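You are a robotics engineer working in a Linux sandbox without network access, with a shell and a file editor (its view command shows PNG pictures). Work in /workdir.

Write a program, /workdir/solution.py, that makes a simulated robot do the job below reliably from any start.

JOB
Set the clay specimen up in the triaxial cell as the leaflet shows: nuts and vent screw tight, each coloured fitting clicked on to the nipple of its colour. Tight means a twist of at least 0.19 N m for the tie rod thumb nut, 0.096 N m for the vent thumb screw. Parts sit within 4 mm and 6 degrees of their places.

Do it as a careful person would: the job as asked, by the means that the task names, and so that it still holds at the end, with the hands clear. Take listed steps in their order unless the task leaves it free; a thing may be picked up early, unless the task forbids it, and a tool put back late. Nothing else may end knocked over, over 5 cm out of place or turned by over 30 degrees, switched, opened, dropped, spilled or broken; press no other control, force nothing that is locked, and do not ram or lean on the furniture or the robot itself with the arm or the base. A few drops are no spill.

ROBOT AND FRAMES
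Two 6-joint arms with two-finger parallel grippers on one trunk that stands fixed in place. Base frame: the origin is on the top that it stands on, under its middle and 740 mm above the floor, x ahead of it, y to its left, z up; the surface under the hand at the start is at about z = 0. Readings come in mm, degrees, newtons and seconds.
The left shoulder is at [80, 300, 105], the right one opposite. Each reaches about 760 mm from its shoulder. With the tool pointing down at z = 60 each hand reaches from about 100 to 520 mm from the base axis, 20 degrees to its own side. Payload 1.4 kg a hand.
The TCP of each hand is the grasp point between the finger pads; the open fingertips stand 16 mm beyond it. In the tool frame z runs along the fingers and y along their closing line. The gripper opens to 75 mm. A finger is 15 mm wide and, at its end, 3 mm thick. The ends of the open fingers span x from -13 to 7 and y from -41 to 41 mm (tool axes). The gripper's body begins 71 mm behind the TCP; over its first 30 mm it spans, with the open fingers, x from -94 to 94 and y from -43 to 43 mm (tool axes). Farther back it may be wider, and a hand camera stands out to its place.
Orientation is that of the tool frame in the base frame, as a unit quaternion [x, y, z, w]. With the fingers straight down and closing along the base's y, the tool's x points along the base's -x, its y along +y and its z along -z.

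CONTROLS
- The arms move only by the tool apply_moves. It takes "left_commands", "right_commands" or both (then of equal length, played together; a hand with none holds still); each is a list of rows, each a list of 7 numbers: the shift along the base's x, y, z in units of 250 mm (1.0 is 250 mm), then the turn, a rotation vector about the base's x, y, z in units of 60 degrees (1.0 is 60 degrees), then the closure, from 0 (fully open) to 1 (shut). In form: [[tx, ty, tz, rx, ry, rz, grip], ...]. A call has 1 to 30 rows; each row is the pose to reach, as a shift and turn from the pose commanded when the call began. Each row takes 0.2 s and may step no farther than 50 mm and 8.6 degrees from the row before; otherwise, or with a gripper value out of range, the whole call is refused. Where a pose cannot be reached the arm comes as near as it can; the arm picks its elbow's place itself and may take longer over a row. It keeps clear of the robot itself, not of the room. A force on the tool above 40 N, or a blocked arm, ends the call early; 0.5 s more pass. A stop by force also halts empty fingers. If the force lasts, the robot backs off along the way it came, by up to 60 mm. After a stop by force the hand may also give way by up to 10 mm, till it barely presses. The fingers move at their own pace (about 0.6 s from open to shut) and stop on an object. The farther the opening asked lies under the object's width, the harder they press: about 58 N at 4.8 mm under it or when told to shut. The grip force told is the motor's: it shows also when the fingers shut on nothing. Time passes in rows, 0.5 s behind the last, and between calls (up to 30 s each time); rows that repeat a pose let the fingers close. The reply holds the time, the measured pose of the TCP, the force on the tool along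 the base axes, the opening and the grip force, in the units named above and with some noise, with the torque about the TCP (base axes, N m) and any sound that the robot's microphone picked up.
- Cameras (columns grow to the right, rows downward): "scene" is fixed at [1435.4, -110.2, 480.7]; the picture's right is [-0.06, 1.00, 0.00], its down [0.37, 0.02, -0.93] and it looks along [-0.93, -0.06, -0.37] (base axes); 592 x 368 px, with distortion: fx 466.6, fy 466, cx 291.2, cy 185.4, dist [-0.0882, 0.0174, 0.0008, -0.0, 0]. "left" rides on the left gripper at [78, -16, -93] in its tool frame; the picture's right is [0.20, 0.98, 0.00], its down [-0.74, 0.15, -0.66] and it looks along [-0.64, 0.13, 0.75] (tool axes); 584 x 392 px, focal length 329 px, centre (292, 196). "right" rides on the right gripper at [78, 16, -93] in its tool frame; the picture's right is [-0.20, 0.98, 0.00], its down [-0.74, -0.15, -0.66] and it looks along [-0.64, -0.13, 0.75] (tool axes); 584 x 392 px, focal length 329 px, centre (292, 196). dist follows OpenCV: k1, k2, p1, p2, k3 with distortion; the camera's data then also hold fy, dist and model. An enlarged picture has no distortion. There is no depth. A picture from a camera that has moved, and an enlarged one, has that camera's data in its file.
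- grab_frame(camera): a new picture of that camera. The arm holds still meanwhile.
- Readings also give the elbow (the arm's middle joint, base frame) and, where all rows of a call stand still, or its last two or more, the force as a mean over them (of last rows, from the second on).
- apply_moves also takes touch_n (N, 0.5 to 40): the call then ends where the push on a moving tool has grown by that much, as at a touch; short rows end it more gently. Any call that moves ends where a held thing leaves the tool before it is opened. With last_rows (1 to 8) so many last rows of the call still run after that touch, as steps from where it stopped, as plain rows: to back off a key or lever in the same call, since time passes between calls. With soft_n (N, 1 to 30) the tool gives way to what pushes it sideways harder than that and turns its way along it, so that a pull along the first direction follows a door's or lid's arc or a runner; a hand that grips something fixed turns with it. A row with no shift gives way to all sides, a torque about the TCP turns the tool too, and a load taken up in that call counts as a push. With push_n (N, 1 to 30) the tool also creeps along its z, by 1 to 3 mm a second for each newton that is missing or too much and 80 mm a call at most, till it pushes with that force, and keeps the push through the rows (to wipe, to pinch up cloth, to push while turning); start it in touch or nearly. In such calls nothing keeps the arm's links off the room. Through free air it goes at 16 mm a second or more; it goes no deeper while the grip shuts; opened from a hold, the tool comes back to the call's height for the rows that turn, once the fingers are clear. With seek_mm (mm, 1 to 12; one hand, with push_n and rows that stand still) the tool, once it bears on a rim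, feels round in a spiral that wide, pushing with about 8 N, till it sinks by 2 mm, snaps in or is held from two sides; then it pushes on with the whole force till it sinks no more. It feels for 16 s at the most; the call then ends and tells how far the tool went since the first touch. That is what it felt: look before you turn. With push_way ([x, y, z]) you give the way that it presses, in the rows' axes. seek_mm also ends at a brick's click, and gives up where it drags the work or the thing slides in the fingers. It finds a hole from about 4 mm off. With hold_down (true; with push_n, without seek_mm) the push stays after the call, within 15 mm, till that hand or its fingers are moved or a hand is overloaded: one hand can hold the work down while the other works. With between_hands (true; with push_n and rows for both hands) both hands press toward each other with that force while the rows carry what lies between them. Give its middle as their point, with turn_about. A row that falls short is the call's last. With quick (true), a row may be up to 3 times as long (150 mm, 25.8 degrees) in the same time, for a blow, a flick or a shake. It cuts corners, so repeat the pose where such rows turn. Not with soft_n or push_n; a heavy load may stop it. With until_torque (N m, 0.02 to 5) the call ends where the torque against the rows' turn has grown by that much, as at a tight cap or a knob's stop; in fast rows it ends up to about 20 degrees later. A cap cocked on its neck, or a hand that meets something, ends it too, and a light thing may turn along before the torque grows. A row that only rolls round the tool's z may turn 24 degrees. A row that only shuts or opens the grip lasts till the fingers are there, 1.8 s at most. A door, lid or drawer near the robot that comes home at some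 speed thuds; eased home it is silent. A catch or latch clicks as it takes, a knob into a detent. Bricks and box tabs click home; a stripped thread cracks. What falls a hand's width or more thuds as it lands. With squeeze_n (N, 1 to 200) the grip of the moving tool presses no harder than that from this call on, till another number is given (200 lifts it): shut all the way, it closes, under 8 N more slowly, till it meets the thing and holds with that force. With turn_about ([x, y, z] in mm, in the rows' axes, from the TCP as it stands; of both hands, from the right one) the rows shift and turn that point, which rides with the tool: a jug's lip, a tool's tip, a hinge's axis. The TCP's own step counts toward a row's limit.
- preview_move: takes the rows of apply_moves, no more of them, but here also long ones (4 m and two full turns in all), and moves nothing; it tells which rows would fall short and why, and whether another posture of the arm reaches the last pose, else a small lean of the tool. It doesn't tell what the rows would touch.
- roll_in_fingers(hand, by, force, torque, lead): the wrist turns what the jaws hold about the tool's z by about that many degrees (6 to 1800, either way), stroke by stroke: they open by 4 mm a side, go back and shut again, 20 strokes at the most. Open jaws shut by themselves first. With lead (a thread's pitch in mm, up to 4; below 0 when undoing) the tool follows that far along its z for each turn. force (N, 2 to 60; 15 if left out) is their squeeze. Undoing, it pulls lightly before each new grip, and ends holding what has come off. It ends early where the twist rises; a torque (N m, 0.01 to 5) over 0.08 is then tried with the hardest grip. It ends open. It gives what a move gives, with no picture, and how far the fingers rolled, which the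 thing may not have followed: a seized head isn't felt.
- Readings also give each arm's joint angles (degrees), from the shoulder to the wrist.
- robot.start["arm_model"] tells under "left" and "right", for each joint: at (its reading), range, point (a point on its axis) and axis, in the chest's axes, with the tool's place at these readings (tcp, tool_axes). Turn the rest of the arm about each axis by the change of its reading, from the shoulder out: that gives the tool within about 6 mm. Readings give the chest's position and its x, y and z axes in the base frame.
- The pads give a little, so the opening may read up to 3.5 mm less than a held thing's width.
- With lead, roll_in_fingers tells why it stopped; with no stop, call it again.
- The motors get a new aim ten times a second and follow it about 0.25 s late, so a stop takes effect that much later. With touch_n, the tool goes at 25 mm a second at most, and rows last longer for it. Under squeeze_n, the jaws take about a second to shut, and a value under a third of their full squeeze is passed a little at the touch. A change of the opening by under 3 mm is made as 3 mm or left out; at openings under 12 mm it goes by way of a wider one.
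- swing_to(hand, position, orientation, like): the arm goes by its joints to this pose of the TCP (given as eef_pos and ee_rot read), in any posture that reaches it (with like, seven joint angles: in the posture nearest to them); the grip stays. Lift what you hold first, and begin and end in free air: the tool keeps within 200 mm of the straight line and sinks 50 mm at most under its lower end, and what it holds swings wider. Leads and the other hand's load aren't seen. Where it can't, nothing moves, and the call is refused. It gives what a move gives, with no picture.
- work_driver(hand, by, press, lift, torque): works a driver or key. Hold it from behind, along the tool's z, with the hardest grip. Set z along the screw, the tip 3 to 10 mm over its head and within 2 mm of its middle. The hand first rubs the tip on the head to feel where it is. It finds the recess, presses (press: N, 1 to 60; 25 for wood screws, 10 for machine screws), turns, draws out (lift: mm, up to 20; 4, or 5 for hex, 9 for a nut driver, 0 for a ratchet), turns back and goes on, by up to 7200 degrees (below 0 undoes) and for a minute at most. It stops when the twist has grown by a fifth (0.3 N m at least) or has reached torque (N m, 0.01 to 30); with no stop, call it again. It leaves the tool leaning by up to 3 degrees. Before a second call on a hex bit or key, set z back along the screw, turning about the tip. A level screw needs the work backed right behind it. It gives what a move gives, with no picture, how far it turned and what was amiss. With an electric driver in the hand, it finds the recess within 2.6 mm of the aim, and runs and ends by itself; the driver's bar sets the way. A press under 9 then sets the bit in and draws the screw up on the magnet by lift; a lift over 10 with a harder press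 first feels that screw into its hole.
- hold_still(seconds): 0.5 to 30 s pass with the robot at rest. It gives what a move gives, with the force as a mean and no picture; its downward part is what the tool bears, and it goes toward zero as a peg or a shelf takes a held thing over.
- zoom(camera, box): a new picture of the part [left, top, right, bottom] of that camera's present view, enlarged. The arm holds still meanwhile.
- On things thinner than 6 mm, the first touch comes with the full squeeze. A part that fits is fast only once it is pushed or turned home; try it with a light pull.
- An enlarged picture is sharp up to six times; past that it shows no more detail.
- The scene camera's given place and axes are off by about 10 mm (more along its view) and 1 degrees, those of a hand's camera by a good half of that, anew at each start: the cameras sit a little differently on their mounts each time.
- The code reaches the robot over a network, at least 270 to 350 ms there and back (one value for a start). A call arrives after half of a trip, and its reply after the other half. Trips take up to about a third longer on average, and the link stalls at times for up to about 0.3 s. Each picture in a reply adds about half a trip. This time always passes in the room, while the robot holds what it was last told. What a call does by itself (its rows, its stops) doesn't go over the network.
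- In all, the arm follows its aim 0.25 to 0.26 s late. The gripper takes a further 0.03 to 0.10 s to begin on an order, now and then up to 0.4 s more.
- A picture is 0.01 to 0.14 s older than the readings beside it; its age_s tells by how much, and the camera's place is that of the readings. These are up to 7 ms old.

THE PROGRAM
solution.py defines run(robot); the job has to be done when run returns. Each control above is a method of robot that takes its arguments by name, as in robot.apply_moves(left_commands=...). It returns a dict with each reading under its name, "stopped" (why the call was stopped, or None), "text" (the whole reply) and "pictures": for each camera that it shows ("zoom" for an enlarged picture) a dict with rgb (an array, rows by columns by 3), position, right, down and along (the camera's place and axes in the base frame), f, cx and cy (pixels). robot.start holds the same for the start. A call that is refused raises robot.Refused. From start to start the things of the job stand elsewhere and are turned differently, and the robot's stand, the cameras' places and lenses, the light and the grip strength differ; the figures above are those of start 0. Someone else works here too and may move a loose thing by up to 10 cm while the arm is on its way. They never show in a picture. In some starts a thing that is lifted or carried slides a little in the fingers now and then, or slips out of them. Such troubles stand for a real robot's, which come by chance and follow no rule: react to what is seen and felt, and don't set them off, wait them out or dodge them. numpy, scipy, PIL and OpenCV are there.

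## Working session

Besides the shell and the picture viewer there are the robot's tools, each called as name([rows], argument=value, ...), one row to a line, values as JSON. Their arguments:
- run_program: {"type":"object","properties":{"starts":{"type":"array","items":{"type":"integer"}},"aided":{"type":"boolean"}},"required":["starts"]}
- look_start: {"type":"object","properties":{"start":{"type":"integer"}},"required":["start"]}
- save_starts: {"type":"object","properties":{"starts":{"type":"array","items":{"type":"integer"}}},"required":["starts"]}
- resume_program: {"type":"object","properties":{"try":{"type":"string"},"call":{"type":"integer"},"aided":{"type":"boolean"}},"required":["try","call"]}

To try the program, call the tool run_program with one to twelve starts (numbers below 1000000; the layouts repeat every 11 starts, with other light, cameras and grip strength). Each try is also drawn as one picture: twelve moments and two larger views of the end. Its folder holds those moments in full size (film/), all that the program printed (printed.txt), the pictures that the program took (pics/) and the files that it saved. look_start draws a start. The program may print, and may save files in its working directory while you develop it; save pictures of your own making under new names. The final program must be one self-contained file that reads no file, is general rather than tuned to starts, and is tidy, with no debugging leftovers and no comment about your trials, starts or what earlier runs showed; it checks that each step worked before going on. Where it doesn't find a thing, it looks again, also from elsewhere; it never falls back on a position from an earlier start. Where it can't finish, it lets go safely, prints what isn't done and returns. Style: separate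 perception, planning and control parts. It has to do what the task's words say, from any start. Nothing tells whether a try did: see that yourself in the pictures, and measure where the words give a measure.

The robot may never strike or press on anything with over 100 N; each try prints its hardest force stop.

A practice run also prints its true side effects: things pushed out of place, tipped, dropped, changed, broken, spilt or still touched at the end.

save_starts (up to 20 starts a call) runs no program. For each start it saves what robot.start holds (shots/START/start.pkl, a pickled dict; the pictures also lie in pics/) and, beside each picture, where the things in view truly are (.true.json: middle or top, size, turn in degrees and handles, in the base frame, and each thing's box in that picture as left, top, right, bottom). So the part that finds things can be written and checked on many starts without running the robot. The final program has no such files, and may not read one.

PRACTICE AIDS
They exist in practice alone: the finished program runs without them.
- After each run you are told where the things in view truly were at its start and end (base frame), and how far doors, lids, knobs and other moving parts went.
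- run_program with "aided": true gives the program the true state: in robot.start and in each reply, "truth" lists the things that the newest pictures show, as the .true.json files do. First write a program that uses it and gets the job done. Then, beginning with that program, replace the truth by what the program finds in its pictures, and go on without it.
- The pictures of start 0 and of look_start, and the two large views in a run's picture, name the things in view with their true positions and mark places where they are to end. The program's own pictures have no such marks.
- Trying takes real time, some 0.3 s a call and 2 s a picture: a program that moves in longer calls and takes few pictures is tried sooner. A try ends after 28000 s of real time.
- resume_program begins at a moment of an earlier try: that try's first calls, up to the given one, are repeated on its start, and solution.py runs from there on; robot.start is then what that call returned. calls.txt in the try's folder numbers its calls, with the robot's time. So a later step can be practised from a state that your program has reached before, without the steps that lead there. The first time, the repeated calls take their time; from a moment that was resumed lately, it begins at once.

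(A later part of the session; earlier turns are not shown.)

```bash
cd /workdir && cat src/j_job.py
```

```text
# =====================================================================================
# The job, in the leaflet's order
# =====================================================================================
TRIES = 6
MISHAPS = (Trouble, ArithmeticError, LookupError, TypeError, ValueError, cv2.error)  # a fit or a plan may fail, too


class Job(Skills):
    """The steps. Each can be begun again after a trouble."""

    def __init__(self, robot):
        super().__init__(robot)
        self.seated, self.unseen, self.rest_home = {}, [], None

    def steps(self):
        rods = range(len(RODS))
        return [
            ('finding the parts', self.find_parts),
            *((f'calibrating the {arm.side} arm', self.calibrate, arm) for arm in (self.right, self.left)),
            ('finding the hidden parts', self.find_hidden),
            *((f'the {colour} fitting', self.connect, colour) for colour in ('red', 'blue', 'yellow')),
            ('setting the chamber aside', self.park, 'chamber'),
            ('setting the specimen aside', self.park_specimen),
            ('setting the loading pad aside', self.park_pad),
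            ('the lower disc', self.pile_disc, PEDESTAL_TOP),
            ('the specimen', self.pile, 'specimen', PEDESTAL_TOP + 8),
            ('the upper disc', self.pile_disc, PEDESTAL_TOP + 84),
            ('the loading pad', self.pile, 'pad', PEDESTAL_TOP + 92),
            ('putting the disc rest back', self.return_rest),
            ('the chamber', self.set_chamber),
            ('the head', self.set_head),
            *((f'washer {rod + 1}', self.set_washer, rod) for rod in rods),
            *(step for rod in rods for step in ((f'starting nut {rod + 1}', self.start_nut, rod),
                                                (f'running nut {rod + 1} down', self.run_nut, rod))),
            ('tightening the nuts', self.tighten_nuts),
            ('starting the vent screw', self.start_vent),
            ('running the vent screw down', self.run_vent),
            ('tightening the vent screw', self.tighten_vent),
            ('the ram', self.set_ram),
        ]

    def carry_out(self, step, *arguments):
        """Tries a step till it works; after every second trouble with a new grip."""
        for self.failures in range(TRIES):
            try:
                return step(*arguments)
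            except MISHAPS as trouble:
                for arm in self.plan.arms:
                    with suppress(*MISHAPS):
                        self.back_out(arm)
                if self.failures == TRIES - 1:
                    raise
                with suppress(*MISHAPS):
                    self.stop_watching()
                    for arm in (self.right, self.left):
                        if arm.load and (self.failures % 2 or isinstance(trouble, BadHold)):
                            self.put_back(arm)

    def seat(self, at, **how):
        return Seat(Pose(None, at), self.plan.named('base'), **how)

    def top(self):
        return self.plan.named('base').pose((0, 0, ROD_TOP - 8))

    def bring(self, arm, name, seat):
        """Has the arm hold a loose part of this name, gripped so that it can go to the seat."""
        if arm.load and arm.load.name != name:
            raise BadHold(f'the {arm.load.name} is still in the hand')
        if arm.load is None:
            loose = [body for body in self.sight.bodies if body.name == name and body not in self.seated.values()]
            loose = [body for body in loose if body.lost] or loose
            body = loose[0] if len(loose) == 1 else max(loose, key=lambda body: self.plan.grip(arm, body, [seat])[0])
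            self.fetch(arm, body, lambda: self.plan.grip(arm, body, [seat]))
        return arm.load

    def install(self, name, seat, put, height=3.0):
        """Has `put` take a part to its seat, unless one has got there before, and looks whether it is there."""
        def on_seat(part):
            off = part.pose.pos - seat.pose.pos
            stands = part is not arm.load and not part.lost and not part.tipped
            turned = seat.keyed and abs(wrap(part.pose.yaw - seat.pose.yaw)) > 6 * DEG
            return part.name == name and stands and not turned and norm(off[:2]) < aside and abs(off[2]) < height

        arm, aside = self.right, 7.0 if seat.gate is None else 3.3  # what a rod or a hole guides cannot lie off centre
        body = next(filter(on_seat, self.sight.bodies), None) or put(name, seat)
        doubt = spread(1.5, (1, 1, 0.5 * body.shape.turns))
        for _ in range(2):
            if self.look(arm, body.middle, np.clip(body.shape.extent + 25, 50, 95), body, doubt):
                break
            arm.line(raised(arm.pose, 15, 10))
        else:
            try:
                self.find_again(arm, body)
            except Trouble:
                body.lost = False
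                self.unseen.append(name)
        if not on_seat(body):
            body.lost = True
            raise Trouble(f'the {name} is not on its seat')
        self.seated[name, tuple(seat.local.pos)] = body

    def occupant(self, name, seat):
        return self.seated[name, tuple(seat.local.pos)]

    def find_parts(self):
        """Surveys the table. The hands may hide the base, so they are moved for the next tries."""
        for arm in self.plan.arms:
            if self.failures == 1:
                arm.line(raised(arm.pose, 10, 30))
            elif self.failures == 2:
                self.stand_aside(arm)
        self.sight.survey(self.plan.arms)
        self.plan.mark_table()
        self.insist(not self.plan.named('base').lost, 'the cell base')

    def find_hidden(self):
        for body in self.sight.bodies:
            if body.lost and body.name != 'leaflet':
                self.find_again(self.left if body.name in NIPPLES else self.right, body)
        self.plan.mark_table()
        self.rest_home = self.plan.named('rest').pose

    def calibrate(self, arm):
        """Learns an arm's errors from pictures of the base out of different postures."""
        arm.model = ArmModel(arm.side)
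        arm.locate()
        arm.model.learn(arm.joints, arm.factors, arm.read, np.linalg.inv(spread((4, 4, 2), 100)))
        shots = []
        for posture in self.plan.calibration(arm):
            self.travel(arm, posture, 35, 42)
            arm.pause(0.5)
            shots.append((self.sight.hand_view(arm), arm.joints, arm.slack))
        self.insist(self.sight.learn_mount(arm, [view for view, _, _ in shots]), 'a finger')
        self.insist(self.sight.learn_arm(arm, shots) >= 4, 'the cell base')
        self.stand_aside(arm)

    def connect(self, colour):
        seat, fitting = self.seat((*NIPPLES[colour], NIPPLE_FOOT), way=((0, -2), (0, 35))), self.plan.named(colour)
        arm = max(self.plan.arms, key=lambda arm: 1 if arm.load else min(self.plan.access(arm, fitting, seat), 0.12))
        if colour not in self.seated:
            body, mouth = self.bring(arm, colour, seat), NIPPLE_TOP - NIPPLE_FOOT
            tool = self.way_to(arm, seat)
            self.go(arm, tool(mouth + 20))
            self.check_hold(arm)
            self.insert(arm, seat, tool, mouth, 55)
            self.descend(arm, tool, 2)
            self.click(arm, tool)
            self.seated[colour] = body
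        if arm.load:
            self.leave(arm, seat)
        if arm is self.right or len(self.seated) == len(NIPPLES):
            self.stand_aside(arm)

    def park(self, name, spots=None):
        """Stands a part where it is not in the way, or on the best of the spots that a function gives."""
        arm, body = self.right, self.plan.named(name)
        spots = spots or (lambda: self.plan.parking(arm, body))
        if arm.load is None:
            seat = self.fetch(arm, body, lambda: self.plan.grip(arm, body, spots()))
        else:
            seats = self.plan.parking(arm, body)
            seat = seats[self.failures % len(seats)]
        self.stand(arm, seat)
        self.plan.parked.append(body)

    def park_specimen(self):
        """Leaves it where it is, if it is in nothing's way there and can go straight to the pedestal."""
        arm, body = self.right, self.plan.named('specimen')
        if (self.failures or self.plan.off_lanes(arm, body, body.pose.pos[None])[0] < 60
                or self.plan.grip(arm, body, [self.pile_seat(PEDESTAL_TOP + 8)])[0] < 0.45):
            self.park('specimen')

    def park_pad(self):
        """Frees the post by which the rest is slid."""
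        arm, pad = self.right, self.plan.named('pad')
        if arm.load is not pad:
            if pad.at_home and self.plan.reach(arm, pad) < 0.15 + 0.1 * self.failures:
                self.swing_rest()
            if arm.load:
                self.put_back(arm)
        self.park('pad')

    def swing_rest(self):
        """Hooks the ram behind the rest, where the fingers do not reach, and swings its near end in."""
        arm, rest = self.right, self.plan.named('rest')
        self.bring(arm, 'ram', Seat(self.plan.named('ram').pose))
        self.go(arm, raised(self.plan.hook(arm, rest)[0][0], 25, 40))
        self.check_hold(arm)
        self.insist(self.look(arm, rest.pose((70, -10, 15)), 70, rest, spread((1, 1, 0), (0, 0, 1))), 'the disc rest')
        path, goal = self.plan.hook(arm, rest)
        arm.line(raised(path[0], 0, 16), 6)
        for up in (16, 16, 14, 12, 10, 8, 6, 4, 2, 0):
            arm.steer(raised(path[0], 0, up))
        arm.follow(arm.postures(path), 4)
        arm.line(raised(arm.pose, -8, 40), 10)
        rest.place(goal)
        self.relocate(rest)

    def relocate(self, rest):
        if not self.look(self.right, rest.pose((35, 0, 15)), 90, rest, spread((4, 4, 0), (0, 0, 4))):
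            self.find_again(self.right, rest)

    def slide_rest(self, choose):
        arm, rest, post = self.right, self.plan.named('rest'), Pose(None, HOLDS['rest'].at)
        goal = self.fetch(arm, rest, choose)
        path = [between(rest.pose @ post, goal @ post, share) @ (arm.held @ post).inverse()
                for share in np.linspace(0, 1, 16)[1:]]
        try:
            arm.follow(arm.postures(path), 6, hold=1)
            arm.settle(path[-1], 2.0, 3)
        finally:
            if arm.load:
                self.release(arm, Seat(goal), 18)
        arm.line(raised(arm.pose, 12, 36), 10)
        self.relocate(rest)

    def return_rest(self):
        rest = self.plan.named('rest')
        if np.any(np.greater(apart(rest.pose, self.rest_home), (25, 14))):
            self.slide_rest(lambda: self.plan.slide_back(self.right, rest, self.rest_home))
        if np.any(np.greater(apart(rest.pose, self.rest_home), (43, 24))):
            raise Trouble('the disc rest is not back in its place')

    def pile_disc(self, height):
        arm, rest = self.right, self.plan.named('rest')
        hardest = min((self.plan.reach(arm, disc) for disc in rest.family(self.sight.bodies)[1:]), default=np.inf)
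        if arm.load is None and hardest < 0.3 + 0.2 * self.failures:
            self.slide_rest(lambda: self.plan.slide_in(arm, rest))
        self.pile('disc', height)

    def pile_seat(self, height):
        return self.seat((0, 0, height), way=((0, -2), (0, 12), (50, 20), (105, 22)), gate=GATE)

    def pile(self, name, height):
        self.install(name, self.pile_seat(height), self.put_on_pile)

    def put_on_pile(self, name, seat):
        self.bring(self.right, name, seat)
        return self.stack(self.right, seat)

    def set_chamber(self):
        seat = self.seat((0, 0, PLATE_TOP), way=((0, 0), (0, 40), (0, ROD_TOP - PLATE_TOP + 21)))
        self.install('chamber', seat, self.put_chamber)

    def put_chamber(self, name, seat):
        arm, clear, mouth = self.right, ROD_TOP - PLATE_TOP + 16, SPIGOT_TOP - PLATE_TOP
        self.bring(arm, name, seat)
        tool = self.way_to(arm, seat)
        self.go(arm, tool(clear))
        self.watch(self.top())
        arm.settle(tool(clear), 1.5)
        if self.eye:
            self.insist(self.look(arm, self.top() + 25 * UP, 110), 'the cell')
        arm.settle(tool(clear - 3), 1.5)
        for up in np.arange(clear - 10, mouth + 12, -8):
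            arm.steer(tool(up), 0.3)
            self.check_free(arm, tool(up))
        self.insert(arm, seat, tool, mouth, 90)
        self.bear_down(arm, tool, 6, 5.5)
        return self.leave(arm, seat)

    def set_head(self):
        height = PLATE_TOP + CHAMBER_HEIGHT
        seat = self.seat((0, 0, height), way=((0, 0), (0, ROD_TOP - height + 18)), keyed=True)
        self.install('head', seat, self.put_head)

    def put_head(self, name, seat):
        arm, head, lever = self.right, self.plan.named(name), (25, 25, 58)
        if arm.load is None and self.plan.grip(arm, head, [seat])[0] < 0.2:
            self.plan.skirt_leaflet(arm, head)
            self.park(name, lambda: self.plan.stopovers(arm, head, seat))
        tool = self.start_on(name, seat, ROD_TOP - seat.local.pos[2], 90, lever)
        self.descend(arm, tool, 0, lever=lever)
        self.bear_down(arm, tool, 2)
        return self.leave(arm, seat)

    def start_on(self, name, seat, mouth, half=45, lever=(8, 8, 3)):
        """Fetches a part and starts it on the rods or in its hole; gives its way."""
        arm = self.right
        self.bring(arm, name, seat)
        tool = self.way_to(arm, seat)
        self.go(arm, tool(mouth + 17))
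        self.watch(self.top())
        self.check_hold(arm)
        self.insert(arm, seat, tool, mouth, half, lever)
        return tool

    def rod_seat(self, rod, height):
        return self.seat((*RODS[rod], height), way=((0, 18), (0, ROD_TOP - height + 18)))

    def set_washer(self, rod):
        self.install('washer', self.rod_seat(rod, HEAD_TOP), self.put_washer)

    def put_washer(self, name, seat):
        arm, mouth = self.right, ROD_TOP - HEAD_TOP
        tool = self.start_on(name, seat, mouth)
        self.descend(arm, tool, 5)
        seen = self.look(arm, seat.pose.pos + 8 * UP, 45)
        if not seen or norm(arm.miss(tool(5)) * (1, 1, 0.6)) > 4:
            arm.line(tool(mouth + 14), 6)
            raise BadHold('the washer is not on its rod')
        body = self.release(arm, seat)
        body.place(seat.pose)
        arm.line(raised(arm.pose, 0, 36), 10)
        return body

    def put_screw(self, name, seat):
        """Starts a nut or the vent screw and turns it a little under a light push, so that its thread takes."""
        arm, (mouth, height) = self.right, THREADS[name][:2]
        tool, foot = self.start_on(name, seat, mouth), seat.pose.pos
        self.descend(arm, tool, height)
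        with suppress(Stopped):
            arm.press(tool(height), 2.5)
            turns = self.plan.free_turn(arm, tool(height), foot)
            poses = [tool(height).turned(turn * DEG * UP, foot) for turn in turns]
            arm.play([arm.pressing(pose, 2.5) for pose in poses])
            arm.press(poses[-1], 0)
        return self.leave(arm, seat, height)

    def start_nut(self, rod):
        self.install('nut', self.rod_seat(rod, NUT_SEAT), self.put_screw, 11)

    def run_nut(self, rod):
        """A nut that bears on the head before the others are near it would tip the head."""
        seat = self.rod_seat(rod, NUT_SEAT)
        self.run_down(self.right, self.occupant('nut', seat), seat, 0.5)

    def tighten_all(self, screws):
        """Goes round the screws until each is tight within the few degrees by which the hand gives."""
        for give in (0, 26, 34, 42, 50):
            turns = []
            for body in screws:
                turns.append(self.tighten(self.right, body))
                self.rise_from(self.right, body)
            if max(turns) < give:
                return
        raise Trouble(f'the {screws[0].name} does not stay tight')

    def tighten_nuts(self):
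        self.tighten_all([self.occupant('nut', self.rod_seat(rod, NUT_SEAT)) for rod in (2, 1, 0)])

    def vent_seat(self):
        return self.seat((*VENT_HOLE, HEAD_TOP - 8), way=((0, 3), (0, 28)))

    def start_vent(self):
        self.install('vent screw', self.vent_seat(), self.put_screw, 7.5)

    def run_vent(self):
        self.run_down(self.right, self.plan.named('vent screw'), self.vent_seat(), 0.1)

    def tighten_vent(self):
        self.tighten_all([self.plan.named('vent screw')])

    def set_ram(self):
        self.install('ram', self.seat((0, 0, RAM_FOOT), way=((0, 0), (0, BOSS_MOUTH - RAM_FOOT + 18))), self.put_ram)

    def put_ram(self, name, seat):
        arm, tool = self.right, self.start_on(name, seat, BOSS_MOUTH - RAM_FOOT)
        self.descend(arm, tool, 0)
        self.bear_down(arm, tool, 1.5)
        return self.leave(arm, seat)

    def withdraw(self):
        """Puts down whatever is still in a hand, and takes both arms out of the way."""
        for arm in (self.right, self.left):
            with suppress(*MISHAPS):
                if arm.load:
                    self.put_back(arm)
            with suppress(*MISHAPS):
                if arm.load:
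                    self.stand(arm, self.plan.parking(arm, arm.load)[0], np.inf)
            with suppress(*MISHAPS):
                self.stand_aside(arm)


def run(robot):
    job = Job(robot)
    steps = job.steps()
    for done, (_, *step) in enumerate(steps):
        try:
            job.carry_out(*step)
        except MISHAPS as trouble:
            print(f'Stopped: {trouble}. Not done:', ', '.join(name for name, *_ in steps[done:]))
            break
    job.withdraw()
    if job.unseen:
        print('Put in place, but not seen there afterwards:', ', '.join(job.unseen))
```

```bash
cd /workdir && sed -n 69,416p src/i_skills.py
```

```text
    def find_again(self, arm, body):
        """Looks for a body from one viewpoint after another, first nearby and then all over the table."""
        body.lost, last = True, body.pose.pos
        self.stop_watching()
        for looker, point, turn, reach in self.plan.tour(arm, last):
            with suppress(Trouble):
                if LIKELY < self.search_from(looker, body, point, turn, reach) <= FOUND:
                    self.search_from(looker, body, body.pose.pos, 25, 50)
            if not body.lost:
                return None if looker is arm else self.stand_aside(looker)
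        raise Trouble(f'the {body.name} is not to be seen anywhere')

    def search_from(self, arm, body, point, turn, reach):
        """Looks towards a point, turned by an angle, for a body within reach of it; gives the merit of the find."""
        if arm.load is None:
            arm.grip(FULL_OPENING, hold=1)
        turns = turn + np.array([0, 15, -15, 30, -30])
        posture = next(self.plan.viewpoints(arm, point * (1, 1, 0), turns, (260, 340, 420, 500)), None)
        if posture is not None:
            self.travel(arm, posture, 25)
        arm.pause(0.7)
        area = np.clip((point[:2] - reach, point[:2] + reach), *TABLE_AREA)
        return self.sight.search(arm, body, area, self.plan.arms)

    def fetch(self, arm, body, choose):
        """Picks a body up by the grip that `choose` plans, and gives the goal that was planned with it."""
        self.stop_watching()
        for attempt in range(4):
            if attempt or body.lost:
                self.find_again(arm, body)
            _, grip, goal = self.plan.either_end(body, choose)
            if grip and self.pick(arm, grip):
                return goal
            if not grip and (attempt or body.tipped) and not self.clear_way(body, choose) and HOLDS[body.name].lift:
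                self.make_handy(arm, body)
        raise Trouble(f'the {body.name} could not be gripped')

    def clear_way(self, body, choose):
        """Moves a tall part that keeps `choose` from finding a grip on a body; tells whether there was one."""
        for other in map(self.plan.named, ('chamber', 'specimen')):
            if other is not body and other.parent is None and not other.strayed:
                spots = self.plan.clear_spots(self.right, other, choose)
                _, grip, spot = self.plan.grip(self.right, other, spots) if spots else (0, None, None)
                if grip:
                    self.shift(self.right, grip, spot)
                    return True
        return False

    def make_handy(self, arm, body):
        """Has either arm move a part that has strayed to where this one can use it."""
        places = self.plan.handy_places(arm, body)
        _, grip, place, helper = self.plan.either_end(body, lambda: self.plan.helper(arm, body, places))
        if grip:
            self.shift(helper, grip, place)
        if helper is not arm:
            self.stand_aside(helper)

    def shift(self, arm, grip, place):
        """Tries to take a part to another place on the table, and ends with an empty hand."""
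        try:
            if self.pick(arm, grip):
                self.stand(arm, place)
        finally:
            if arm.load:
                self.put_back(arm)

    def pick(self, arm, grip):
        taken, lift = self.close_on(arm, grip), HOLDS[grip.body.name].lift
        if taken and lift:
            arm.line(raised(arm.pose, 0, lift), 10, hold=1)
            self.check_hold(arm)
        return taken

    def close_on(self, arm, grip):
        body, hold = grip.body, HOLDS[grip.body.name]
        arm.grip(grip.opening, hold=2)
        self.go(arm, grip.tool(1))
        doubt = level_spread(body, (2.5, 2.5, 0.3), 1.5)
        point = grip.point if body.shape.extent > 75 else body.middle
        if not self.look(arm, point, np.clip(body.shape.extent + 25, 45, 90), body, doubt):
            return False
        arm.follow(arm.postures([grip.tool(share) for share in (0.9, 0.7, 0.5, 0.3, 0.1)]), 8)
        if arm.settle(grip.tool()) < 4:
            arm.grip(0, hold.squeeze, hold=6)
            if max(grip.width - 4.5, 1.2) < arm.opening < grip.width + 2:
                body.place(grip.squared)
                arm.take(body, grip.point)
                return True
            arm.grip(grip.opening)
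        arm.line(grip.tool(1))
        return False

    def check_hold(self, arm):
        """Looks how the load lies in the fingers."""
        self.sight.in_hand(arm)
        shift, turn = apart(arm.grasp.local, arm.first_grasp)
        if shift > 10 or turn > 20:
            raise BadHold(f'the {arm.load.name} has slid far in the fingers')

    def way_to(self, arm, seat):
        """A function that gives the tool's pose with the load a given way above and before its seat."""
        azimuth, arm.bound_for = self.plan.azimuth(arm, seat), seat
        return lambda up, back=0.0: seat.tool(arm.held, azimuth, back, up)

    @staticmethod
    def back_out(arm):
        """Takes a load that has not got on to its seat back along its way in."""
        if arm.load and arm.bound_for:
            start, way, off = arm.pose, arm.bound_for.way, arm.load.pose.pos - arm.bound_for.pose.pos
            gone = np.array([norm(off[:2]), off[2]])
            if np.all(gone < np.add(way[-1], (18, -4))):
                for point in way[1:]:
                    arm.line(raised(start, *np.maximum(point - gone, 0)), 8)

    @staticmethod
    def lower(arm, tool):
        """Brings the load down from a few millimetres up till it barely touches, as a push would shift it."""
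        arm.line(tool(7), 6)
        arm.settle(tool(6))
        for up in (4.5, 3, 2, 1, 0.2, -0.5):
            arm.steer(tool(up), 0.4 * (up > 1.5))
            if up < 2.5 and arm.miss(tool(up))[2] < -2.2:
                break

    @staticmethod
    def check_seated(arm, tool, within):
        """Gives how far the load stands proud of its seat. Fingertips that reach below it may land there first."""
        proud = -arm.miss(tool(0))[2]
        if proud > within + max(arm.load.pose.pos[2] - arm.pose(CORNER)[2], 0):
            raise Trouble(f'the {arm.load.name} does not go down on its seat')
        return proud

    def bear_down(self, arm, tool, force, within=4.0):
        """Presses the load on to its seat, and takes its weight off the arm."""
        arm.press(tool(max(-arm.miss(tool(0))[2] - 1.5, 0)), force)
        proud, arm.weight = self.check_seated(arm, tool, within), 0.0
        arm.press(tool(proud - 1), 0)

    @staticmethod
    def release(arm, seat, spread_by=12.0):
        """Opens the fingers from a load that is on its seat."""
        body = arm.part_with(seat.parent)
        body.place(seat.landing(body.pose))
        arm.grip(arm.width + spread_by)
        return body

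    @staticmethod
    def rise_from(arm, body):
        arm.line(raised(arm.pose, 0, body.shape.bounds[1][2] - HOLDS[body.name].low + 20), 10)

    def leave(self, arm, seat, height=0.0):
        """Lets go of a load that its guide holds this high over its seat, and lifts the hand clear."""
        body = self.release(arm, seat, 14)
        body.place(upright(seat.pose.pos + height * UP, body.pose.yaw))
        self.rise_from(arm, body)
        return body

    def stand(self, arm, seat, within=14.0):
        """Stands the load on the table, whose height is less sure far from the cell."""
        tool = self.way_to(arm, seat)
        self.go(arm, tool(24))
        self.sight.in_hand(arm)
        self.lower(arm, tool)
        self.bear_down(arm, tool, 1.5, within)
        self.rise_from(arm, self.release(arm, seat, 18))

    def put_back(self, arm):
        """Takes the load back to its holder, or else to where it came from or to a free place."""
        body, lay = arm.load, isinstance(arm.origin, Bed)
        if HOLDS[body.name].depth:
            seats = [arm.origin] if lay else []
            with suppress(Trouble):
                self.put_in_holder(arm)
        else:
            spots = self.plan.parking(arm, body, 2)
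            seats = [*spots, arm.origin] if lay else [arm.origin, *spots]
        for seat in seats:
            if arm.load:
                with suppress(Trouble):
                    self.stand(arm, seat)

    def put_in_holder(self, arm):
        home, depth = arm.load.home, HOLDS[arm.load.name].depth
        holder = Seat(home.local, home.parent, way=((0, 0), (0, depth + 24)))
        tool = self.way_to(arm, holder)
        self.go(arm, tool(depth + 17))
        self.sight.in_hand(arm)
        self.insert(arm, holder, tool, depth)
        self.descend(arm, tool, 0)
        self.bear_down(arm, tool, 1.5)
        self.leave(arm, holder)

    def stack(self, arm, seat):
        """Takes the load in between two rods, sets it down and draws the hand out again."""
        tool, rails = self.way_to(arm, seat), np.array([-60.0, 0, -60])
        self.go(arm, tool(11, 85))
        self.watch(seat.pose.pos + 10 * UP)
        self.check_hold(arm)
        arm.settle(tool(10, 85), 1.5)
        self.insist(self.look(arm, seat.pose.pos - 45 * ahead(arm.pose), 95), 'the cell')
        for back in (85, 85, *range(80, -1, -8)):
            arm.steer(tool(10, back), point=rails)
        self.insist(self.look(arm, seat.pose.pos + 10 * UP, 60), 'the cell')
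        self.lower(arm, tool)
        proud, arm.weight = self.check_seated(arm, tool, 4.8), 0.0
        arm.steer(tool(proud - 1), 0)
        start = arm.pose
        body = self.release(arm, seat, HOLDS[arm.load.name].width + 2.5 - arm.width)
        for back, up in ((2, 3), (5, 6), (9, 9), (15, 12), (22, 15), (30, 18), (40, 18), (50, 18)):
            arm.steer(raised(start, back, up))
        arm.line(raised(start, 105, 22))
        return body

    def insert(self, arm, seat, tool, mouth, half=45, lever=(8, 8, 3)):
        """Starts the load on to or into its counterpart, which it meets `mouth` over the seat."""
        def sunk():
            miss = arm.miss(tool(mouth))
            return miss[2] > 2.2 and norm(miss[:2]) < 3.5

        for _ in range(4):
            for up in (10, 8, 8):
                arm.steer(tool(mouth + up), lever=lever)
            self.insist(self.look(arm, seat.pose.pos + (mouth + 5) * UP, half), 'the cell')
            for up in (7, 6, 5, 4, 3, 2, 1, 0, -1, -2, -3, -4.5, -6):
                arm.steer(tool(mouth + up), 0.4 * (up > 1), lever)
                self.check_free(arm, tool(mouth + up))
                if up < -2 and sunk():
                    return
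            if self.feel_for_hole(arm, tool(mouth), sunk, 0.8 if seat.keyed else 6):
                return
            arm.line(tool(mouth + 12), 6, hold=2)
            if arm.load.name in THREADS and arm.miss(tool(mouth + 12))[2] > 8:
                return  # its thread holds it
        raise Trouble(f'the {arm.load.name} does not go on')

    @staticmethod
    def check_free(arm, pose):
        if norm(arm.miss(pose)) > 15:
            raise Trouble(f'the {arm.load.name} is caught on its way down')

    @staticmethod
    def feel_for_hole(arm, pose, sunk, twist):
        """Rubs the load round in widening circles, turning it to and fro, till it sinks."""
        for radius in (0, 1.5, 2.5, 3.5, 4.5):
            arm.play([arm.pressing(pose.turned(twist * DEG * np.sin(3 * angle) * UP, pose(arm.point))
                                   .shifted(radius * heading(angle)), 2.0) for angle in np.linspace(0, 2 * np.pi, 19)])
            if sunk():
                return True
        return False

    @staticmethod
    def descend(arm, tool, to, step=6.0, lever=(8, 8, 3)):
        """Slides the load down along what guides it."""
        arm.push, start = np.zeros(6), -arm.miss(tool(0))[2]
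        for up in np.linspace(start, to, 2 + int(abs(start - to) / step))[1:]:
            arm.steer(tool(up), 0, lever)

    @staticmethod
    def click(arm, tool):
        """Presses the load home with harder and harder pushes, and tries it with a light pull."""
        arm.heard = ''
        for force in (16, 21, 26, 31, 37, 44):
            with suppress(Stopped):
                arm.press(tool(2), 10)
                light, rows = (arm.aim, arm.push), arm.paced([arm.pressing(tool(2), force)], 25)
                arm.push = light[1]
                arm.play(rows + rows[-1:] * 2 + rows[-2::-1] + [light[0]])
            heard = 'snap' in arm.heard or 'click' in arm.heard
            if heard:
                break
        risen = 0.0 if heard else np.inf
        with suppress(Stopped):
            arm.press(tool(0), 0)
            arm.press(tool(0), -3, hold=2)
            risen = -arm.miss(tool(0))[2]
            arm.press(tool(0), 0)
        if risen > (6 if heard else 1.5):
            raise Trouble(f'the {arm.load.name} fitting does not click on')

    @staticmethod
    def swing(arm, body, tilt, start, end, step, force=0.0):
        """Aims that turn the hand about a screw's axis from one azimuth to another."""
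        corner = body.pose.pos + HOLDS[body.name].low * UP
        azimuths = np.linspace(start, end, 1 + int(np.ceil(abs(end - start) / step)))[1:]
        arm.bias = np.zeros(6)
        return [arm.pressing(tool_at(corner, azimuth, tilt), force) for azimuth in azimuths]

    def straddle(self, arm, body):
        """Brings the open fingers round a screw, at the start of its widest stroke, which it gives."""
        arc = self.plan.arc(arm, body)
        if arc is None:
            raise Trouble(f'there is no room to turn the {body.name}')
        grip = Grip(body, arc[2], arc[0])
        arm.grip(HOLDS[body.name].width + 13, hold=2)
        self.go(arm, grip.tool(0.8))
        self.gauge(arm, body)
        arm.follow(arm.postures([grip.tool(share) for share in (0.7, 0.5, 0.3, 0.1)]), 8)
        arm.settle(grip.tool(), 1.2)
        return arc

    def gauge(self, arm, body):
        self.insist(self.look(arm, body.middle, 45, body, spread((0.3, 0.3, 1.5), 0)), f'the {body.name}')

    def run_down(self, arm, body, seat, leave):
        """Turns a screw down, stroke by stroke, till it is `leave` millimetres from its seat."""
        tilt, low, high = self.straddle(arm, body)
        width, drop = HOLDS[body.name].width, THREADS[body.name].pitch * (high - low) / 360
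        pinch, stalls = 2.8, 0
        while stalls < 4:
            height = body.pose.pos[2] - seat.pose.pos[2]
            strokes = min(4, int((height - leave) / drop + 0.5))
            if strokes < 1:
                return self.rise_from(arm, body)
            for done in range(0, strokes, 2):
                count = min(strokes - done, 2)
                turn, back = (self.swing(arm, body, tilt, *ends, 22) for ends in ((high, low), (low, high)))
                rows = back[-1:] + turn + turn[-1:] * 2 + back + back[-1:]
                closures = [closure_for(width - pinch)] * (len(turn) + 2) + [closure_for(width + 13)] * (len(back) + 2)
                arm.play(rows * count, closures * count, quick=True)
                body.local = body.local.shifted(-count * drop * UP)
            self.gauge(arm, body)
            if height - (body.pose.pos[2] - seat.pose.pos[2]) < 0.3 * strokes * drop:
                if height < 1.2:
                    return self.rise_from(arm, body)
                pinch, stalls = pinch + 0.6, stalls + 1
        raise Trouble(f'the {body.name} does not run down its thread')

    def tighten(self, arm, body):
        """Turns a screw till the robot stops for the twist that it takes; gives the angle turned till then."""
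        (tilt, low, high), thread = self.straddle(arm, body), THREADS[body.name]
        for stroke in range(12):
            arm.grip(0, thread.squeeze, hold=5)
            try:
                rows = self.swing(arm, body, tilt, high, low, 6)
                arm.play(rows + rows[-1:], until_torque=thread.tight + TWIST_TO_SPARE)
            except Stopped as stop:
                if 'torque' in str(stop):
                    return stroke * (high - low) + abs(wrap(bearing(ahead(arm.pose)) / DEG - high, 360))
                raise
            finally:
                arm.grip(HOLDS[body.name].width + 13, hold=2)
            arm.play(self.swing(arm, body, tilt, low, high, 7.5))
        raise Trouble(f'the {body.name} does not get tight')

    @staticmethod
    def insist(seen, what):
        if not seen:
            raise Trouble(f'{what} is not seen where it should be')
```

```bash
cd /workdir && cat src/f_hand.py | sed -n 1,143p; sed -n 1,89p src/e_kin.py
```

```text
def finger_shape(sign):
    """One finger in the tool's axes, with its pad at y = 0."""
    named = dict(tip=(6.2, -0.36, 15.4), heel=(-6.1, -0.24, 14.7), tip_back=(6.2, 2.82, 15.4),
                 heel_back=(-6.1, 2.82, 14.7), front=(6.7, 2.73, -46.8), rear=(-47.2, 1.6, -31.8),
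                 rear_back=(-47.7, 12.8, -31.8), bend=(6.1, 7.7, -11.6), rib=(6.1, 20.4, -41.8))
    at = {name: np.multiply(point, (1, sign, 1)) for name, point in named.items()}
    root = np.multiply([(7, 3, -62), (7, 26, -62), (7, 26, -50), (-60, 26, -50), (-60, 3, -62), (-60, 26, -62)],
                       (1, sign, 1))
    shape = Shape().block([point for name, point in at.items() if name != 'rib'])
    shape.block([at['bend'], at['front'], at['rear'], at['rear_back'], *root])
    for a, b in (('tip', 'front'), ('heel', 'rear'), ('tip', 'heel'), ('tip_back', 'bend'),
                 ('bend', 'rib'), ('tip', 'tip_back')):
        trim = unit(at[b] - at[a]) * (1.5 if norm(at[b] - at[a]) > 8 else 0.7)
        shape.lines.append((at[a] + trim, at[b] - trim))
    tail = [(x, y * sign, z) for x, z in ((-48, -32), (-60, -62), (-93, -53), (-93, -62)) for y in (8, 25)]
    return shape.block(tail)


def palm_shape(side):
    """The gripper's rails and motor and the camera on its stalk, in the tool's axes."""
    shape = Shape().box((-88, -44, -86), (0, 44, -58), edges=False)
    shape.box((-98, -17, -114), (-70, 17, -86), edges=False).drum(30, -195, -86, (-44, 0))
    cube = camera_mount(side)([(x, y, z) for x in (-13, 13) for y in (-11, 11) for z in (-26, -2)])
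    stalk = [np.add(end, (0, y, z)) for end in (cube.mean(axis=0), (-44, 0, -120)) for y in (-4, 4) for z in (-4, 4)]
    return shape.block(cube).block(stalk)


class ArmModel:
    """Where the tool truly is for given joint readings, learnt from the hand camera's pictures.

    The unknowns come in sixes: the tool's seat on the wrist, the arm's seat on the table,
    the joints' zeros, their give under load and their play. The last three are a shift of
    the tool that the joints make up between them.
    """
    MEAN = np.r_[np.zeros(18), 0, 0.045, 0.08, 0.33, 0.8, 0.3, 0.13, 0.01, 0.01, 0.02, 0.03, 0.02, 0, 0, 0]
    SIGMA = np.r_[0.8, 0.8, 0.8, 0.5, 0.5, 0.5, 4, 4, 2, 0.8, 0.8, 0.5, 1.5, 1.0, 1.5, 4.0, 2.5, 3.0,
                  1e-3, 0.02, 0.05, 0.1, 0.5, 0.3, 0.05, 0.02, 0.02, 0.03, 0.03, 0.03, 16, 12, 6]
    UNITS = np.array([1, 1, 1, DEG, DEG, DEG])
    SCATTER = spread(0.5, 0.09)
    STRAIGHTEST = 40.0

    def __init__(self, side):
        self.side = side
        self.adopt(self.MEAN)
        self.covariance = np.diag(self.SIGMA ** 2)
        self.samples = []

    def torques(self, joints, load=0.0):
        tool, points, axes = arm_chain(self.side, joints)
        masses = np.array([0, 1.2, 0.9, 0.45, 0.4, 0.6, load])
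        middles = np.vstack([points[0], (points[1:4] + points[2:5]) / 2,
                             tool([(-44, 0, -160), (-44, 0, -85), (0, 0, 0)])])
        moments = np.array([masses[j:] @ (middles[j:] - points[j]) for j in range(6)])
        return 9.81e-3 * (moments[:, 0] * axes[:, 1] - moments[:, 1] * axes[:, 0])

    def shares(self, joints):
        """The joints' turns that shift the tool by a millimetre along each axis."""
        lever = levers(self.side, joints)
        return lever @ np.linalg.inv(lever.T @ lever + 0.012 ** 2 * np.eye(6))[:, :3] / 1000 / DEG

    def adopt(self, values):
        foot = Pose(None, arm_root(self.side) * (1, 1, 0))
        self.values, self.zeros, self.give, self.shift = values, values[12:18], values[18:24], values[30:]
        self.tool_seat = Pose().nudged(values[:6] * self.UNITS)
        self.trim = Pose()
        self.arm_seat = foot.nudged(values[6:12] * self.UNITS) @ foot.inverse()
        stretched = np.array([0, 60, self.STRAIGHTEST, 30, 90, 0])
        self.elbow_limit = self.STRAIGHTEST + max(self.shares(stretched)[2] @ self.shift, -8)

    def factors(self, joints, slack=np.zeros(6), load=0.0, push=0.0):
        """How the true joint angles change with the unknowns."""
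        return np.hstack([np.eye(6), np.diag(self.torques(joints, load) - push), -np.diag(slack), self.shares(joints)])

    def true_joints(self, joints, factors):
        return joints + factors @ self.values[12:]

    def predict(self, joints, factors):
        """The tool's true pose and how it changes, along its own axes, with the unknowns."""
        tool, points, axes = arm_chain(self.side, self.true_joints(joints, factors))
        tool = tool @ self.tool_seat

        def turning(about, directions):
            return DEG * np.c_[np.cross(directions, tool.pos - about) @ tool.rot, directions @ tool.rot].T

        slopes = np.hstack([np.diag(self.UNITS), np.r_[tool.rot.T, np.zeros((3, 3))],
                            turning(arm_root(self.side) * (1, 1, 0), np.eye(3)), turning(points, axes) @ factors])
        return self.arm_seat @ tool, slopes

    def doubt(self, joints, factors):
        slopes = self.predict(joints, factors)[1]
        return slopes @ self.covariance @ slopes.T + self.SCATTER

    def learn(self, joints, factors, seen, information):
        """Adds a pose of the tool that a picture gave and estimates the unknowns again."""
        weight = np.linalg.solve(np.eye(6) + information @ self.SCATTER, information)
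        self.samples.append((joints, factors, seen, weight))
        for _ in range(3):
            total, pull = np.diag(self.SIGMA ** -2.0), (self.MEAN - self.values) / self.SIGMA ** 2
            for joints, factors, seen, weight in self.samples:
                pose, slopes = self.predict(joints, factors)
                miss = pose.step_to(seen)
                if len(self.samples) > 4:
                    weight = weight / (1 + miss @ weight @ miss / 25)
                total += slopes.T @ weight @ slopes
                pull += slopes.T @ weight @ miss
            self.covariance = np.linalg.inv(total)
            self.adopt(self.values + self.covariance @ pull)

    def chain(self, true):
        """The tool's pose and the joints' places and axes for true joint angles."""
        tool, points, axes = arm_chain(self.side, true)
        return self.arm_seat @ tool @ self.tool_seat @ self.trim, self.arm_seat(points), axes

    def solve(self, pose):
        """The true joint angles that give the tool this pose, or None."""
        return solve_joints(self.side, self.arm_seat.inverse() @ pose @ (self.tool_seat @ self.trim).inverse())

    def leaned(self, pose, point, room, most):
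        """A pose, leaned outward about a point of the tool by up to `most` degrees till the joints have this room."""
        crosswise = unit(np.cross(pose.pos - arm_root(self.side), UP))
        for lean in range(most + 1):
            leaned = pose.turned(lean * DEG * crosswise, pose(point))
            if self.room(self.solve(leaned)) > room:
                break
        return leaned

    def reading(self, true, load=0.0, push=0.0):
        """What the joints read, play aside, at these true angles."""
        joints = true - self.zeros
        for _ in range(20):
            miss = true - self.true_joints(joints, self.factors(joints, load=load, push=push))
            joints = joints + miss
            if np.abs(miss).max() < 0.01 or joints[2] < self.STRAIGHTEST - 6:
                break
        return joints

    def room(self, true):
        """How many degrees a posture is from the joints' stops and from a straight elbow."""
        if true is None:
            return -90.0
        return min(joint_room(true), joint_room(true - self.zeros), true[2] - self.elbow_limit)


# =====================================================================================
# The arms' kinematics (joint angles in degrees, without the unused third reading)
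# =====================================================================================
SIDE_SIGN = {'left': -1, 'right': 1}
JOINT_LOW = np.array([-148.0, -88, 2, -88, 2, -118])
JOINT_HIGH = np.array([173.0, 118, 175, 88, 178, 118])
POINTING_DOWN = np.diag([-1.0, 1, -1])
UPPER_ARM, FOREARM, WRIST_DROP = 264.0, np.array([245.0, 0, 60]), 74.0
WRIST_TO_TCP = np.array([-44.0, 0, -166.25])


def arm_root(side):
    return np.array([60.0, -300.0 * SIDE_SIGN[side], 105.0])


def arm_chain(side, joints):
    """The tool's pose, and a point on and the direction of each joint's axis."""
    sign, q = SIDE_SIGN[side], np.asarray(joints) * DEG
    r1 = rot_z(sign * q[0])
    r2 = r1 @ rot_y(q[1])
    r3 = r2 @ rot_y(q[2] - np.pi / 2)
    r4 = r3 @ rot_y(q[3] - np.pi / 2)
    r5 = r4 @ rot_x(-sign * (q[4] - np.pi / 2))
    r6 = r5 @ rot_z(-sign * q[5])
    shoulder = arm_root(side) + 20 * r1[:, 0]
    elbow = shoulder + UPPER_ARM * r2[:, 2]
    bend = elbow + r3 @ FOREARM
    wrist = bend - WRIST_DROP * r4[:, 2]
    points = np.array([arm_root(side), shoulder, elbow, bend, wrist, wrist])
    axes = np.array([sign * UP, r1[:, 1], r1[:, 1], r1[:, 1], -sign * r4[:, 0], -sign * r5[:, 2]])
    return Pose(r6 @ POINTING_DOWN, wrist + r6 @ WRIST_TO_TCP), points, axes


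def tool_pose(side, joints):
    return arm_chain(side, joints)[0]


def levers(side, joints, point=(0, 0, 0)):
    """For each joint, its torque per newton at a point of the tool's frame and per newton metre."""
    tool, points, axes = arm_chain(side, joints)
    return np.c_[np.cross(axes, tool(point) - points) / 1000, axes]


def tool_slopes(side, joints, point=(0, 0, 0)):
    """How a point of the tool's frame shifts and the tool turns for a degree of each joint."""
    return levers(side, joints, point).T * np.repeat((1000, 1), 3)[:, None] * DEG


def solve_joints(side, pose):
    """The joint angles, elbow up, for a pose of the tool; None where it is too far."""
    sign, r6 = SIDE_SIGN[side], pose.rot @ POINTING_DOWN
    wrist = pose.pos - r6 @ WRIST_TO_TCP - arm_root(side)
    swing = bearing(wrist)
    rest = rot_z(-swing) @ r6
    pitch = np.arctan2(rest[0, 2], rest[2, 2])
    out = np.hypot(wrist[0], wrist[1]) - 20 + WRIST_DROP * np.sin(pitch)
    up = wrist[2] + WRIST_DROP * np.cos(pitch)
    fore = norm(FOREARM)
    cosine = (out ** 2 + up ** 2 - UPPER_ARM ** 2 - fore ** 2) / (2 * UPPER_ARM * fore)
    if abs(cosine) > 1:
        return None
    fold = np.arccos(cosine)
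    q2 = np.arctan2(out, up) - np.arctan2(fore * np.sin(fold), UPPER_ARM + fore * cosine)
    q3 = fold + np.arctan2(FOREARM[2], FOREARM[0])
    return np.array([sign * swing, q2, q3, wrap(pitch + np.pi - q2 - q3),
                     np.pi / 2 + sign * np.arcsin(np.clip(rest[1, 2], -1, 1)),
                     -sign * np.arctan2(rest[1, 0], rest[1, 1])]) / DEG


def joint_room(joints):
    return float(min((joints - JOINT_LOW).min(), (JOINT_HIGH - joints).min()))


def aim(azimuth, tilt):
    """The tool turned `tilt` degrees from straight down towards `azimuth`, closing line level.

    The camera is on the side away from the azimuth; a negative tilt brings it on top.
    """
    return rot_z(azimuth * DEG) @ rot_y(-tilt * DEG) @ POINTING_DOWN


def camera_mount(side):
    """The hand camera's nominal pose in the tool's frame."""
    s = SIDE_SIGN[side]
    along = unit([-0.6428, -0.1315 * s, 0.7547])
    right = unit([-0.2004 * s, 0.9797, 0])
    return Pose(np.c_[right, np.cross(along, right), along], (78.0, 16.0 * s, -93.0))
```

```bash
cd /workdir && grep -nE '!!!|## ' logs/082_start414/log.txt | tail -22 | cut -c1-330; cat dev/rp.py
```

```text
364:## set_washer(2,) try0 t1532 c1061 real1734
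382:## start_nut(0,) try0 t1601 c1110 real1813
397:  !!! INJECTED nut start_nut>install>put_screw>descend>once 
400:## start_nut(0,) try1 t1668 c1150 real1876
412:## run_nut(0,) try0 t1710 c1185 real1932
428:## start_nut(1,) try0 t1817 c1224 real2051
452:## run_nut(1,) try0 t1920 c1293 real2172
466:## start_nut(2,) try0 t2015 c1328 real2285
485:## run_nut(2,) try0 t2086 c1378 real2370
501:## tighten_nuts() try0 t2197 c1418 real2517
571:  !!! a pose was out of reach tighten_nuts>tighten_all>tighten>straddle>go>travel>follow>play>play 
573:## tighten_nuts() try1 t2454 c1538 real2936
621:  !!! a pose was out of reach tighten_nuts>tighten_all>tighten>straddle>go>travel>follow>play>play 
622:## tighten_nuts() try2 t2561 c1607 real3069
670:  !!! a pose was out of reach tighten_nuts>tighten_all>tighten>straddle>go>travel>follow>play>play 
671:## tighten_nuts() try3 t2666 c1678 real3186
692:  !!! a pose was out of reach tighten_nuts>tighten_all>tighten>straddle>go>travel>follow>play>play 
693:## tighten_nuts() try4 t2712 c1708 real3235
714:  !!! a pose was out of reach tighten_nuts>tighten_all>tighten>straddle>go>travel>follow>play>play 
715:## tighten_nuts() try5 t2758 c1738 real3286
736:  !!! a pose was out of reach tighten_nuts>tighten_all>tighten>straddle>go>travel>follow>play>play 
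739:## end t2809 c1771 real3340 cpu305
"""offline replay of a logged look: job,res,views=replay(run,start,N)"""
import os; os.environ['OMP_NUM_THREADS']='1'
import sys,io; sys.path.insert(0,'/workdir/dev')
from tools import *
import sol
class Fake:
    class Refused(Exception): pass
    def __init__(s): s.q=[]
    def zoom(s,**k):
        n,p=s.q.pop(0)
        import glob
        fs=sorted(glob.glob(s.d+'/pics/*.png'),key=lambda f:int(os.path.basename(f).split('_')[0]))[3:]
        calls=[int(l.split()[0]) for l in open(s.d+'/calls.txt') if l.split()[-1] in('zoom','grab_frame')]
        if len(fs)!=len(calls): print('count mismatch',len(fs),len(calls))
        return {'pictures':{c:dict(d,rgb=cv2.imread(fs[calls.index(n)])[:,:,::-1].copy()) for c,d in p.items()}}
    grab_frame=zoom
def unp(b,R):
    class U(pickle.Unpickler):
        def persistent_load(s,i):
            if i[0]=='robot': return R
            if i[0]=='img': return np.zeros(i[1],np.uint8)
            return getattr(sol,i[0])[i[1]]
    return U(io.BytesIO(b)).load()
def load(run,start,N):
    R=Fake(); R.d=f'/workdir/runs/{run:03d}_start{start}'
    st,pics=pickle.load(open(f'/workdir/logs/{run:03d}_start{start}/{N}.pkl','rb')); R.q=list(pics)
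    J,(name,a,k)=unp(st,R); return J,name,a,k
def step(run,start,c):
    return unp(open(f'/workdir/logs/{run:03d}_start{start}/step{c}.pkl','rb').read(),Fake())[0]
LAST={}
_bf=Sight.best_fit
def bf(sights,free,*a):
    m=_bf(sights,free,*a); LAST.update(sights=sights,merit=m,free=free); return m
Sight.best_fit=staticmethod(bf)
def six(a,b): return f'{np.round(b.pos-a.pos,1)}{np.round(turn_of(b.rot@a.rot.T)/DEG,1)}'
def replay(run,start,N,show=True):
    J,name,a,k=load(run,start,N); arm=a[0]; h=arm.pose; g=arm.load and arm.held
    r=getattr(J.sight,name)(*a,**k)
    o=f'{start}#{N} {name} {LAST.get("merit",0):.2f} hand{six(h,arm.pose)}'
    if g: o+=f' grasp{np.round(arm.pose.rot@(arm.held.pos-g.pos),1)}{np.round(arm.pose.rot@turn_of(arm.held.rot@g.rot.T)/DEG,1)} net{np.round(turn_of(arm.held.rot@aim(0,0).T@aim(0,0))/DEG*0+arm.load.pose.lean,1)}'
    print(o)
    return J,[draw(v,b,J.sight.bodies) for v,b in LAST['sights']] if show else None
```

```bash
cd /workdir && sed -n 501,572p logs/082_start414/log.txt | cut -c1-260; sed -n 693,738p logs/082_start414/log.txt | cut -c1-400 | tail -14
```

```text
## tighten_nuts() try0 t2197 c1418 real2517
  arc (46, -18, 96)
  at r[367.1 -69.9 228.4] miss[2.7 1.4 0.8] c1420 w39.5 
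  look#150 c1424 True [0.93] 2s hand[ 0.8 -3.3 -0.6][ 0.1  0.1 -0.3] nut[-0.   0.1  0.1]-0
  z 180.39
  settle 1.0 1.7,-1.1,-0.3 0.2,-0.8,0.6
  shut 25.6 miss[ 0.3 -0.9  0.6] F49.9
  twist 0.06 miss[-2.   0.4  0.6] az-18
  shut 25.6 miss[0.6 0.2 0.8] F49.8
  twist 0.07 miss[-0.8  0.4  0.3] az-17
  shut 25.2 miss[0.7 1.3 0.2] F49.9
  twist 0.04 miss[ 0.4 -0.3 -0. ] az-17
  shut 25.1 miss[ 0.2  1.1 -0.1] F50.0
  twist 0.11 miss[-0.2 -0.2 -0.2] az-17
  shut 25.4 miss[0.8 0.3 1.1] F49.9
  call1445 t2264 stopped in row 3 (right hand): the torque grew by the amount asked
  twist 0.11 miss[-0.   0.1  0. ] az91
  TIGHT 461.31262368099544
  arc (42, -30, 78)
  at r[ 424.8 -146.2  228.2] miss[ 1.8  0.7 -0.1] c1451 w39.3 
  look#151 c1455 True [0.88] 1s hand[ 1.3 -1.2 -1.9][0.6 0.2 0.9] nut[ 0.9 -0.  -1. ]-0
  z 179.59
  settle 1.0 0.5,-1.7,1.3 0.3,0.5,-0.8
  shut 24.9 miss[ 0.4  0.6 -1. ] F49.5
  twist 0.05 miss[-1.8 -0.7 -1.2] az-30
  shut 25.6 miss[0.4 0.9 0.7] F49.7
  twist 0.04 miss[-1.1 -1.1  0.7] az-30
  shut 25.3 miss[0.4 0.1 0.5] F50.0
  twist 0.03 miss[-1.4 -1.3  0.1] az-29
  shut 25.5 miss[0.7 1.2 0. ] F50.7
  call1472 t2324 stopped in row 11 (right hand): the torque grew by the amount asked
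  twist 0.04 miss[0. 0. 0.] az16
  TIGHT 385.8740972140243
  arc (34, -18, 78)
  at r[ 323.5 -158.9  226.7] miss[-1.6  2.9 -2.3] c1478 w39.5 
  look#152 c1482 True [0.92] 2s hand[ 1.7 -2.6 -1.1][ 0.5  0.4 -0.3] nut[ 0.1 -0.4 -0.3]0
  z 180.36
  settle 0.9 -0.3,-0.6,-0.6
  shut 25.4 miss[ 1.  -0.7 -0.4] F50.1
  twist 0.07 miss[-3.  -0.9 -0.8] az-18
  shut 25.6 miss[ 1.2  0.1 -0.3] F49.8
  twist 0.06 miss[-1.8 -1.6 -0.7] az-18
  shut 25.7 miss[1.  0.3 0.2] F50.1
  twist -0.01 miss[-2.2 -1.2  0. ] az-18
  shut 25.4 miss[ 1.2  0.3 -0.6] F50.3
  twist 0.07 miss[-1.8 -1.6 -0.7] az-17
  shut 25.0 miss[ 1.1  0.4 -0.6] F49.8
  call1502 t2395 stopped in row 11 (right hand): the torque grew by the amount asked
  twist -0.07 miss[-0.  0.  0.] az20
  TIGHT 441.8001037651967
  arc (46, -18, 96)
  at r[365.6 -72.3 227.4] miss[ 0.7 -1.  -0.2] c1508 w38.9 
  look#153 c1512 True [0.89] 2s hand[ 1.3 -3.  -0.4][-0.   0.2  0. ] nut[-0.5  0.1 -1.6]0
  z 178.82
  settle 1.1 0.0,1.0,0.4
  shut 25.0 miss[0.7 0.7 0.1] F49.7
  call1516 t2418 stopped in row 2 (right hand): the torque grew by the amount asked
  twist 0.06 miss[-0. -0. -0.] az95
  TIGHT 1.2091092966305723
  arc (38, -30, 78)
  at r[ 421.6 -144.6  225.7] miss[-2.   1.6 -1.9] c1522 w39.0 
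  look#154 c1526 True [0.87] 2s hand[ 0.5 -1.3 -1. ][0.4 0.4 0.6] nut[ 0.4 -0.  -0.5]-0
  z 179.05
  settle 0.5 -0.2,-0.2,-0.4
  shut 25.4 miss[-0.3 -0.3 -0.4] F50.0
  call1530 t2438 stopped in row 3 (right hand): the torque grew by the amount asked
  twist -0.01 miss[-0.   0.   0.1] az69
  TIGHT 8.90751635286341
  arc (42, -24, 90)
  call1536 t2447 right hand out of reach, approached as far as the arm can: row 3 (row 3: joint 4 at its end (1 is at the shoulder); short by 6.0 mm and 1.0 degrees)
  !!! a pose was out of reach tighten_nuts>tighten_all>tighten>straddle>go>travel>follow>play>play 
  at l[259.6 506.3 298.9] miss[-2.3  0.7  1.3] c1538 w75.0 
  arc (34, -24, 72)
  at r[ 421.7 -143.6  230.5] miss[-0.1  0.9  3.2] c1754 w39.5 
  look#170 c1757 True [0.89] 1s hand[ 0.8 -0.9 -1. ][ 0.1  0.5 -0.1] nut[ 0.6 -0.1 -0.1]-0
  z 178.83
  settle 0.9 0.3,-0.3,-0.8
  shut 25.2 miss[-0.4 -0.5 -0.7] F49.5
  call1761 t2792 stopped in row 3 (right hand): the torque grew by the amount asked
  twist 0.06 miss[-0. -0. -0.] az69
  TIGHT 2.5512293649780418
  arc (42, 24, 90)
  call1767 t2801 right hand out of reach, approached as far as the arm can: row 2 (row 2: joint 4 at its end (1 is at the shoulder); short by 10.0 mm and 2.0 degrees)
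  !!! a pose was out of reach tighten_nuts>tighten_all>tighten>straddle>go>travel>follow>play>play 
  at r[ 351.  -300.1  297.3] miss[ 1.1 -0.1  2.3] c1770 w39.0 
  at l[263.5 508.3 296.4] miss[-1.5  3.3  1.5] c1771 w75.0 
```

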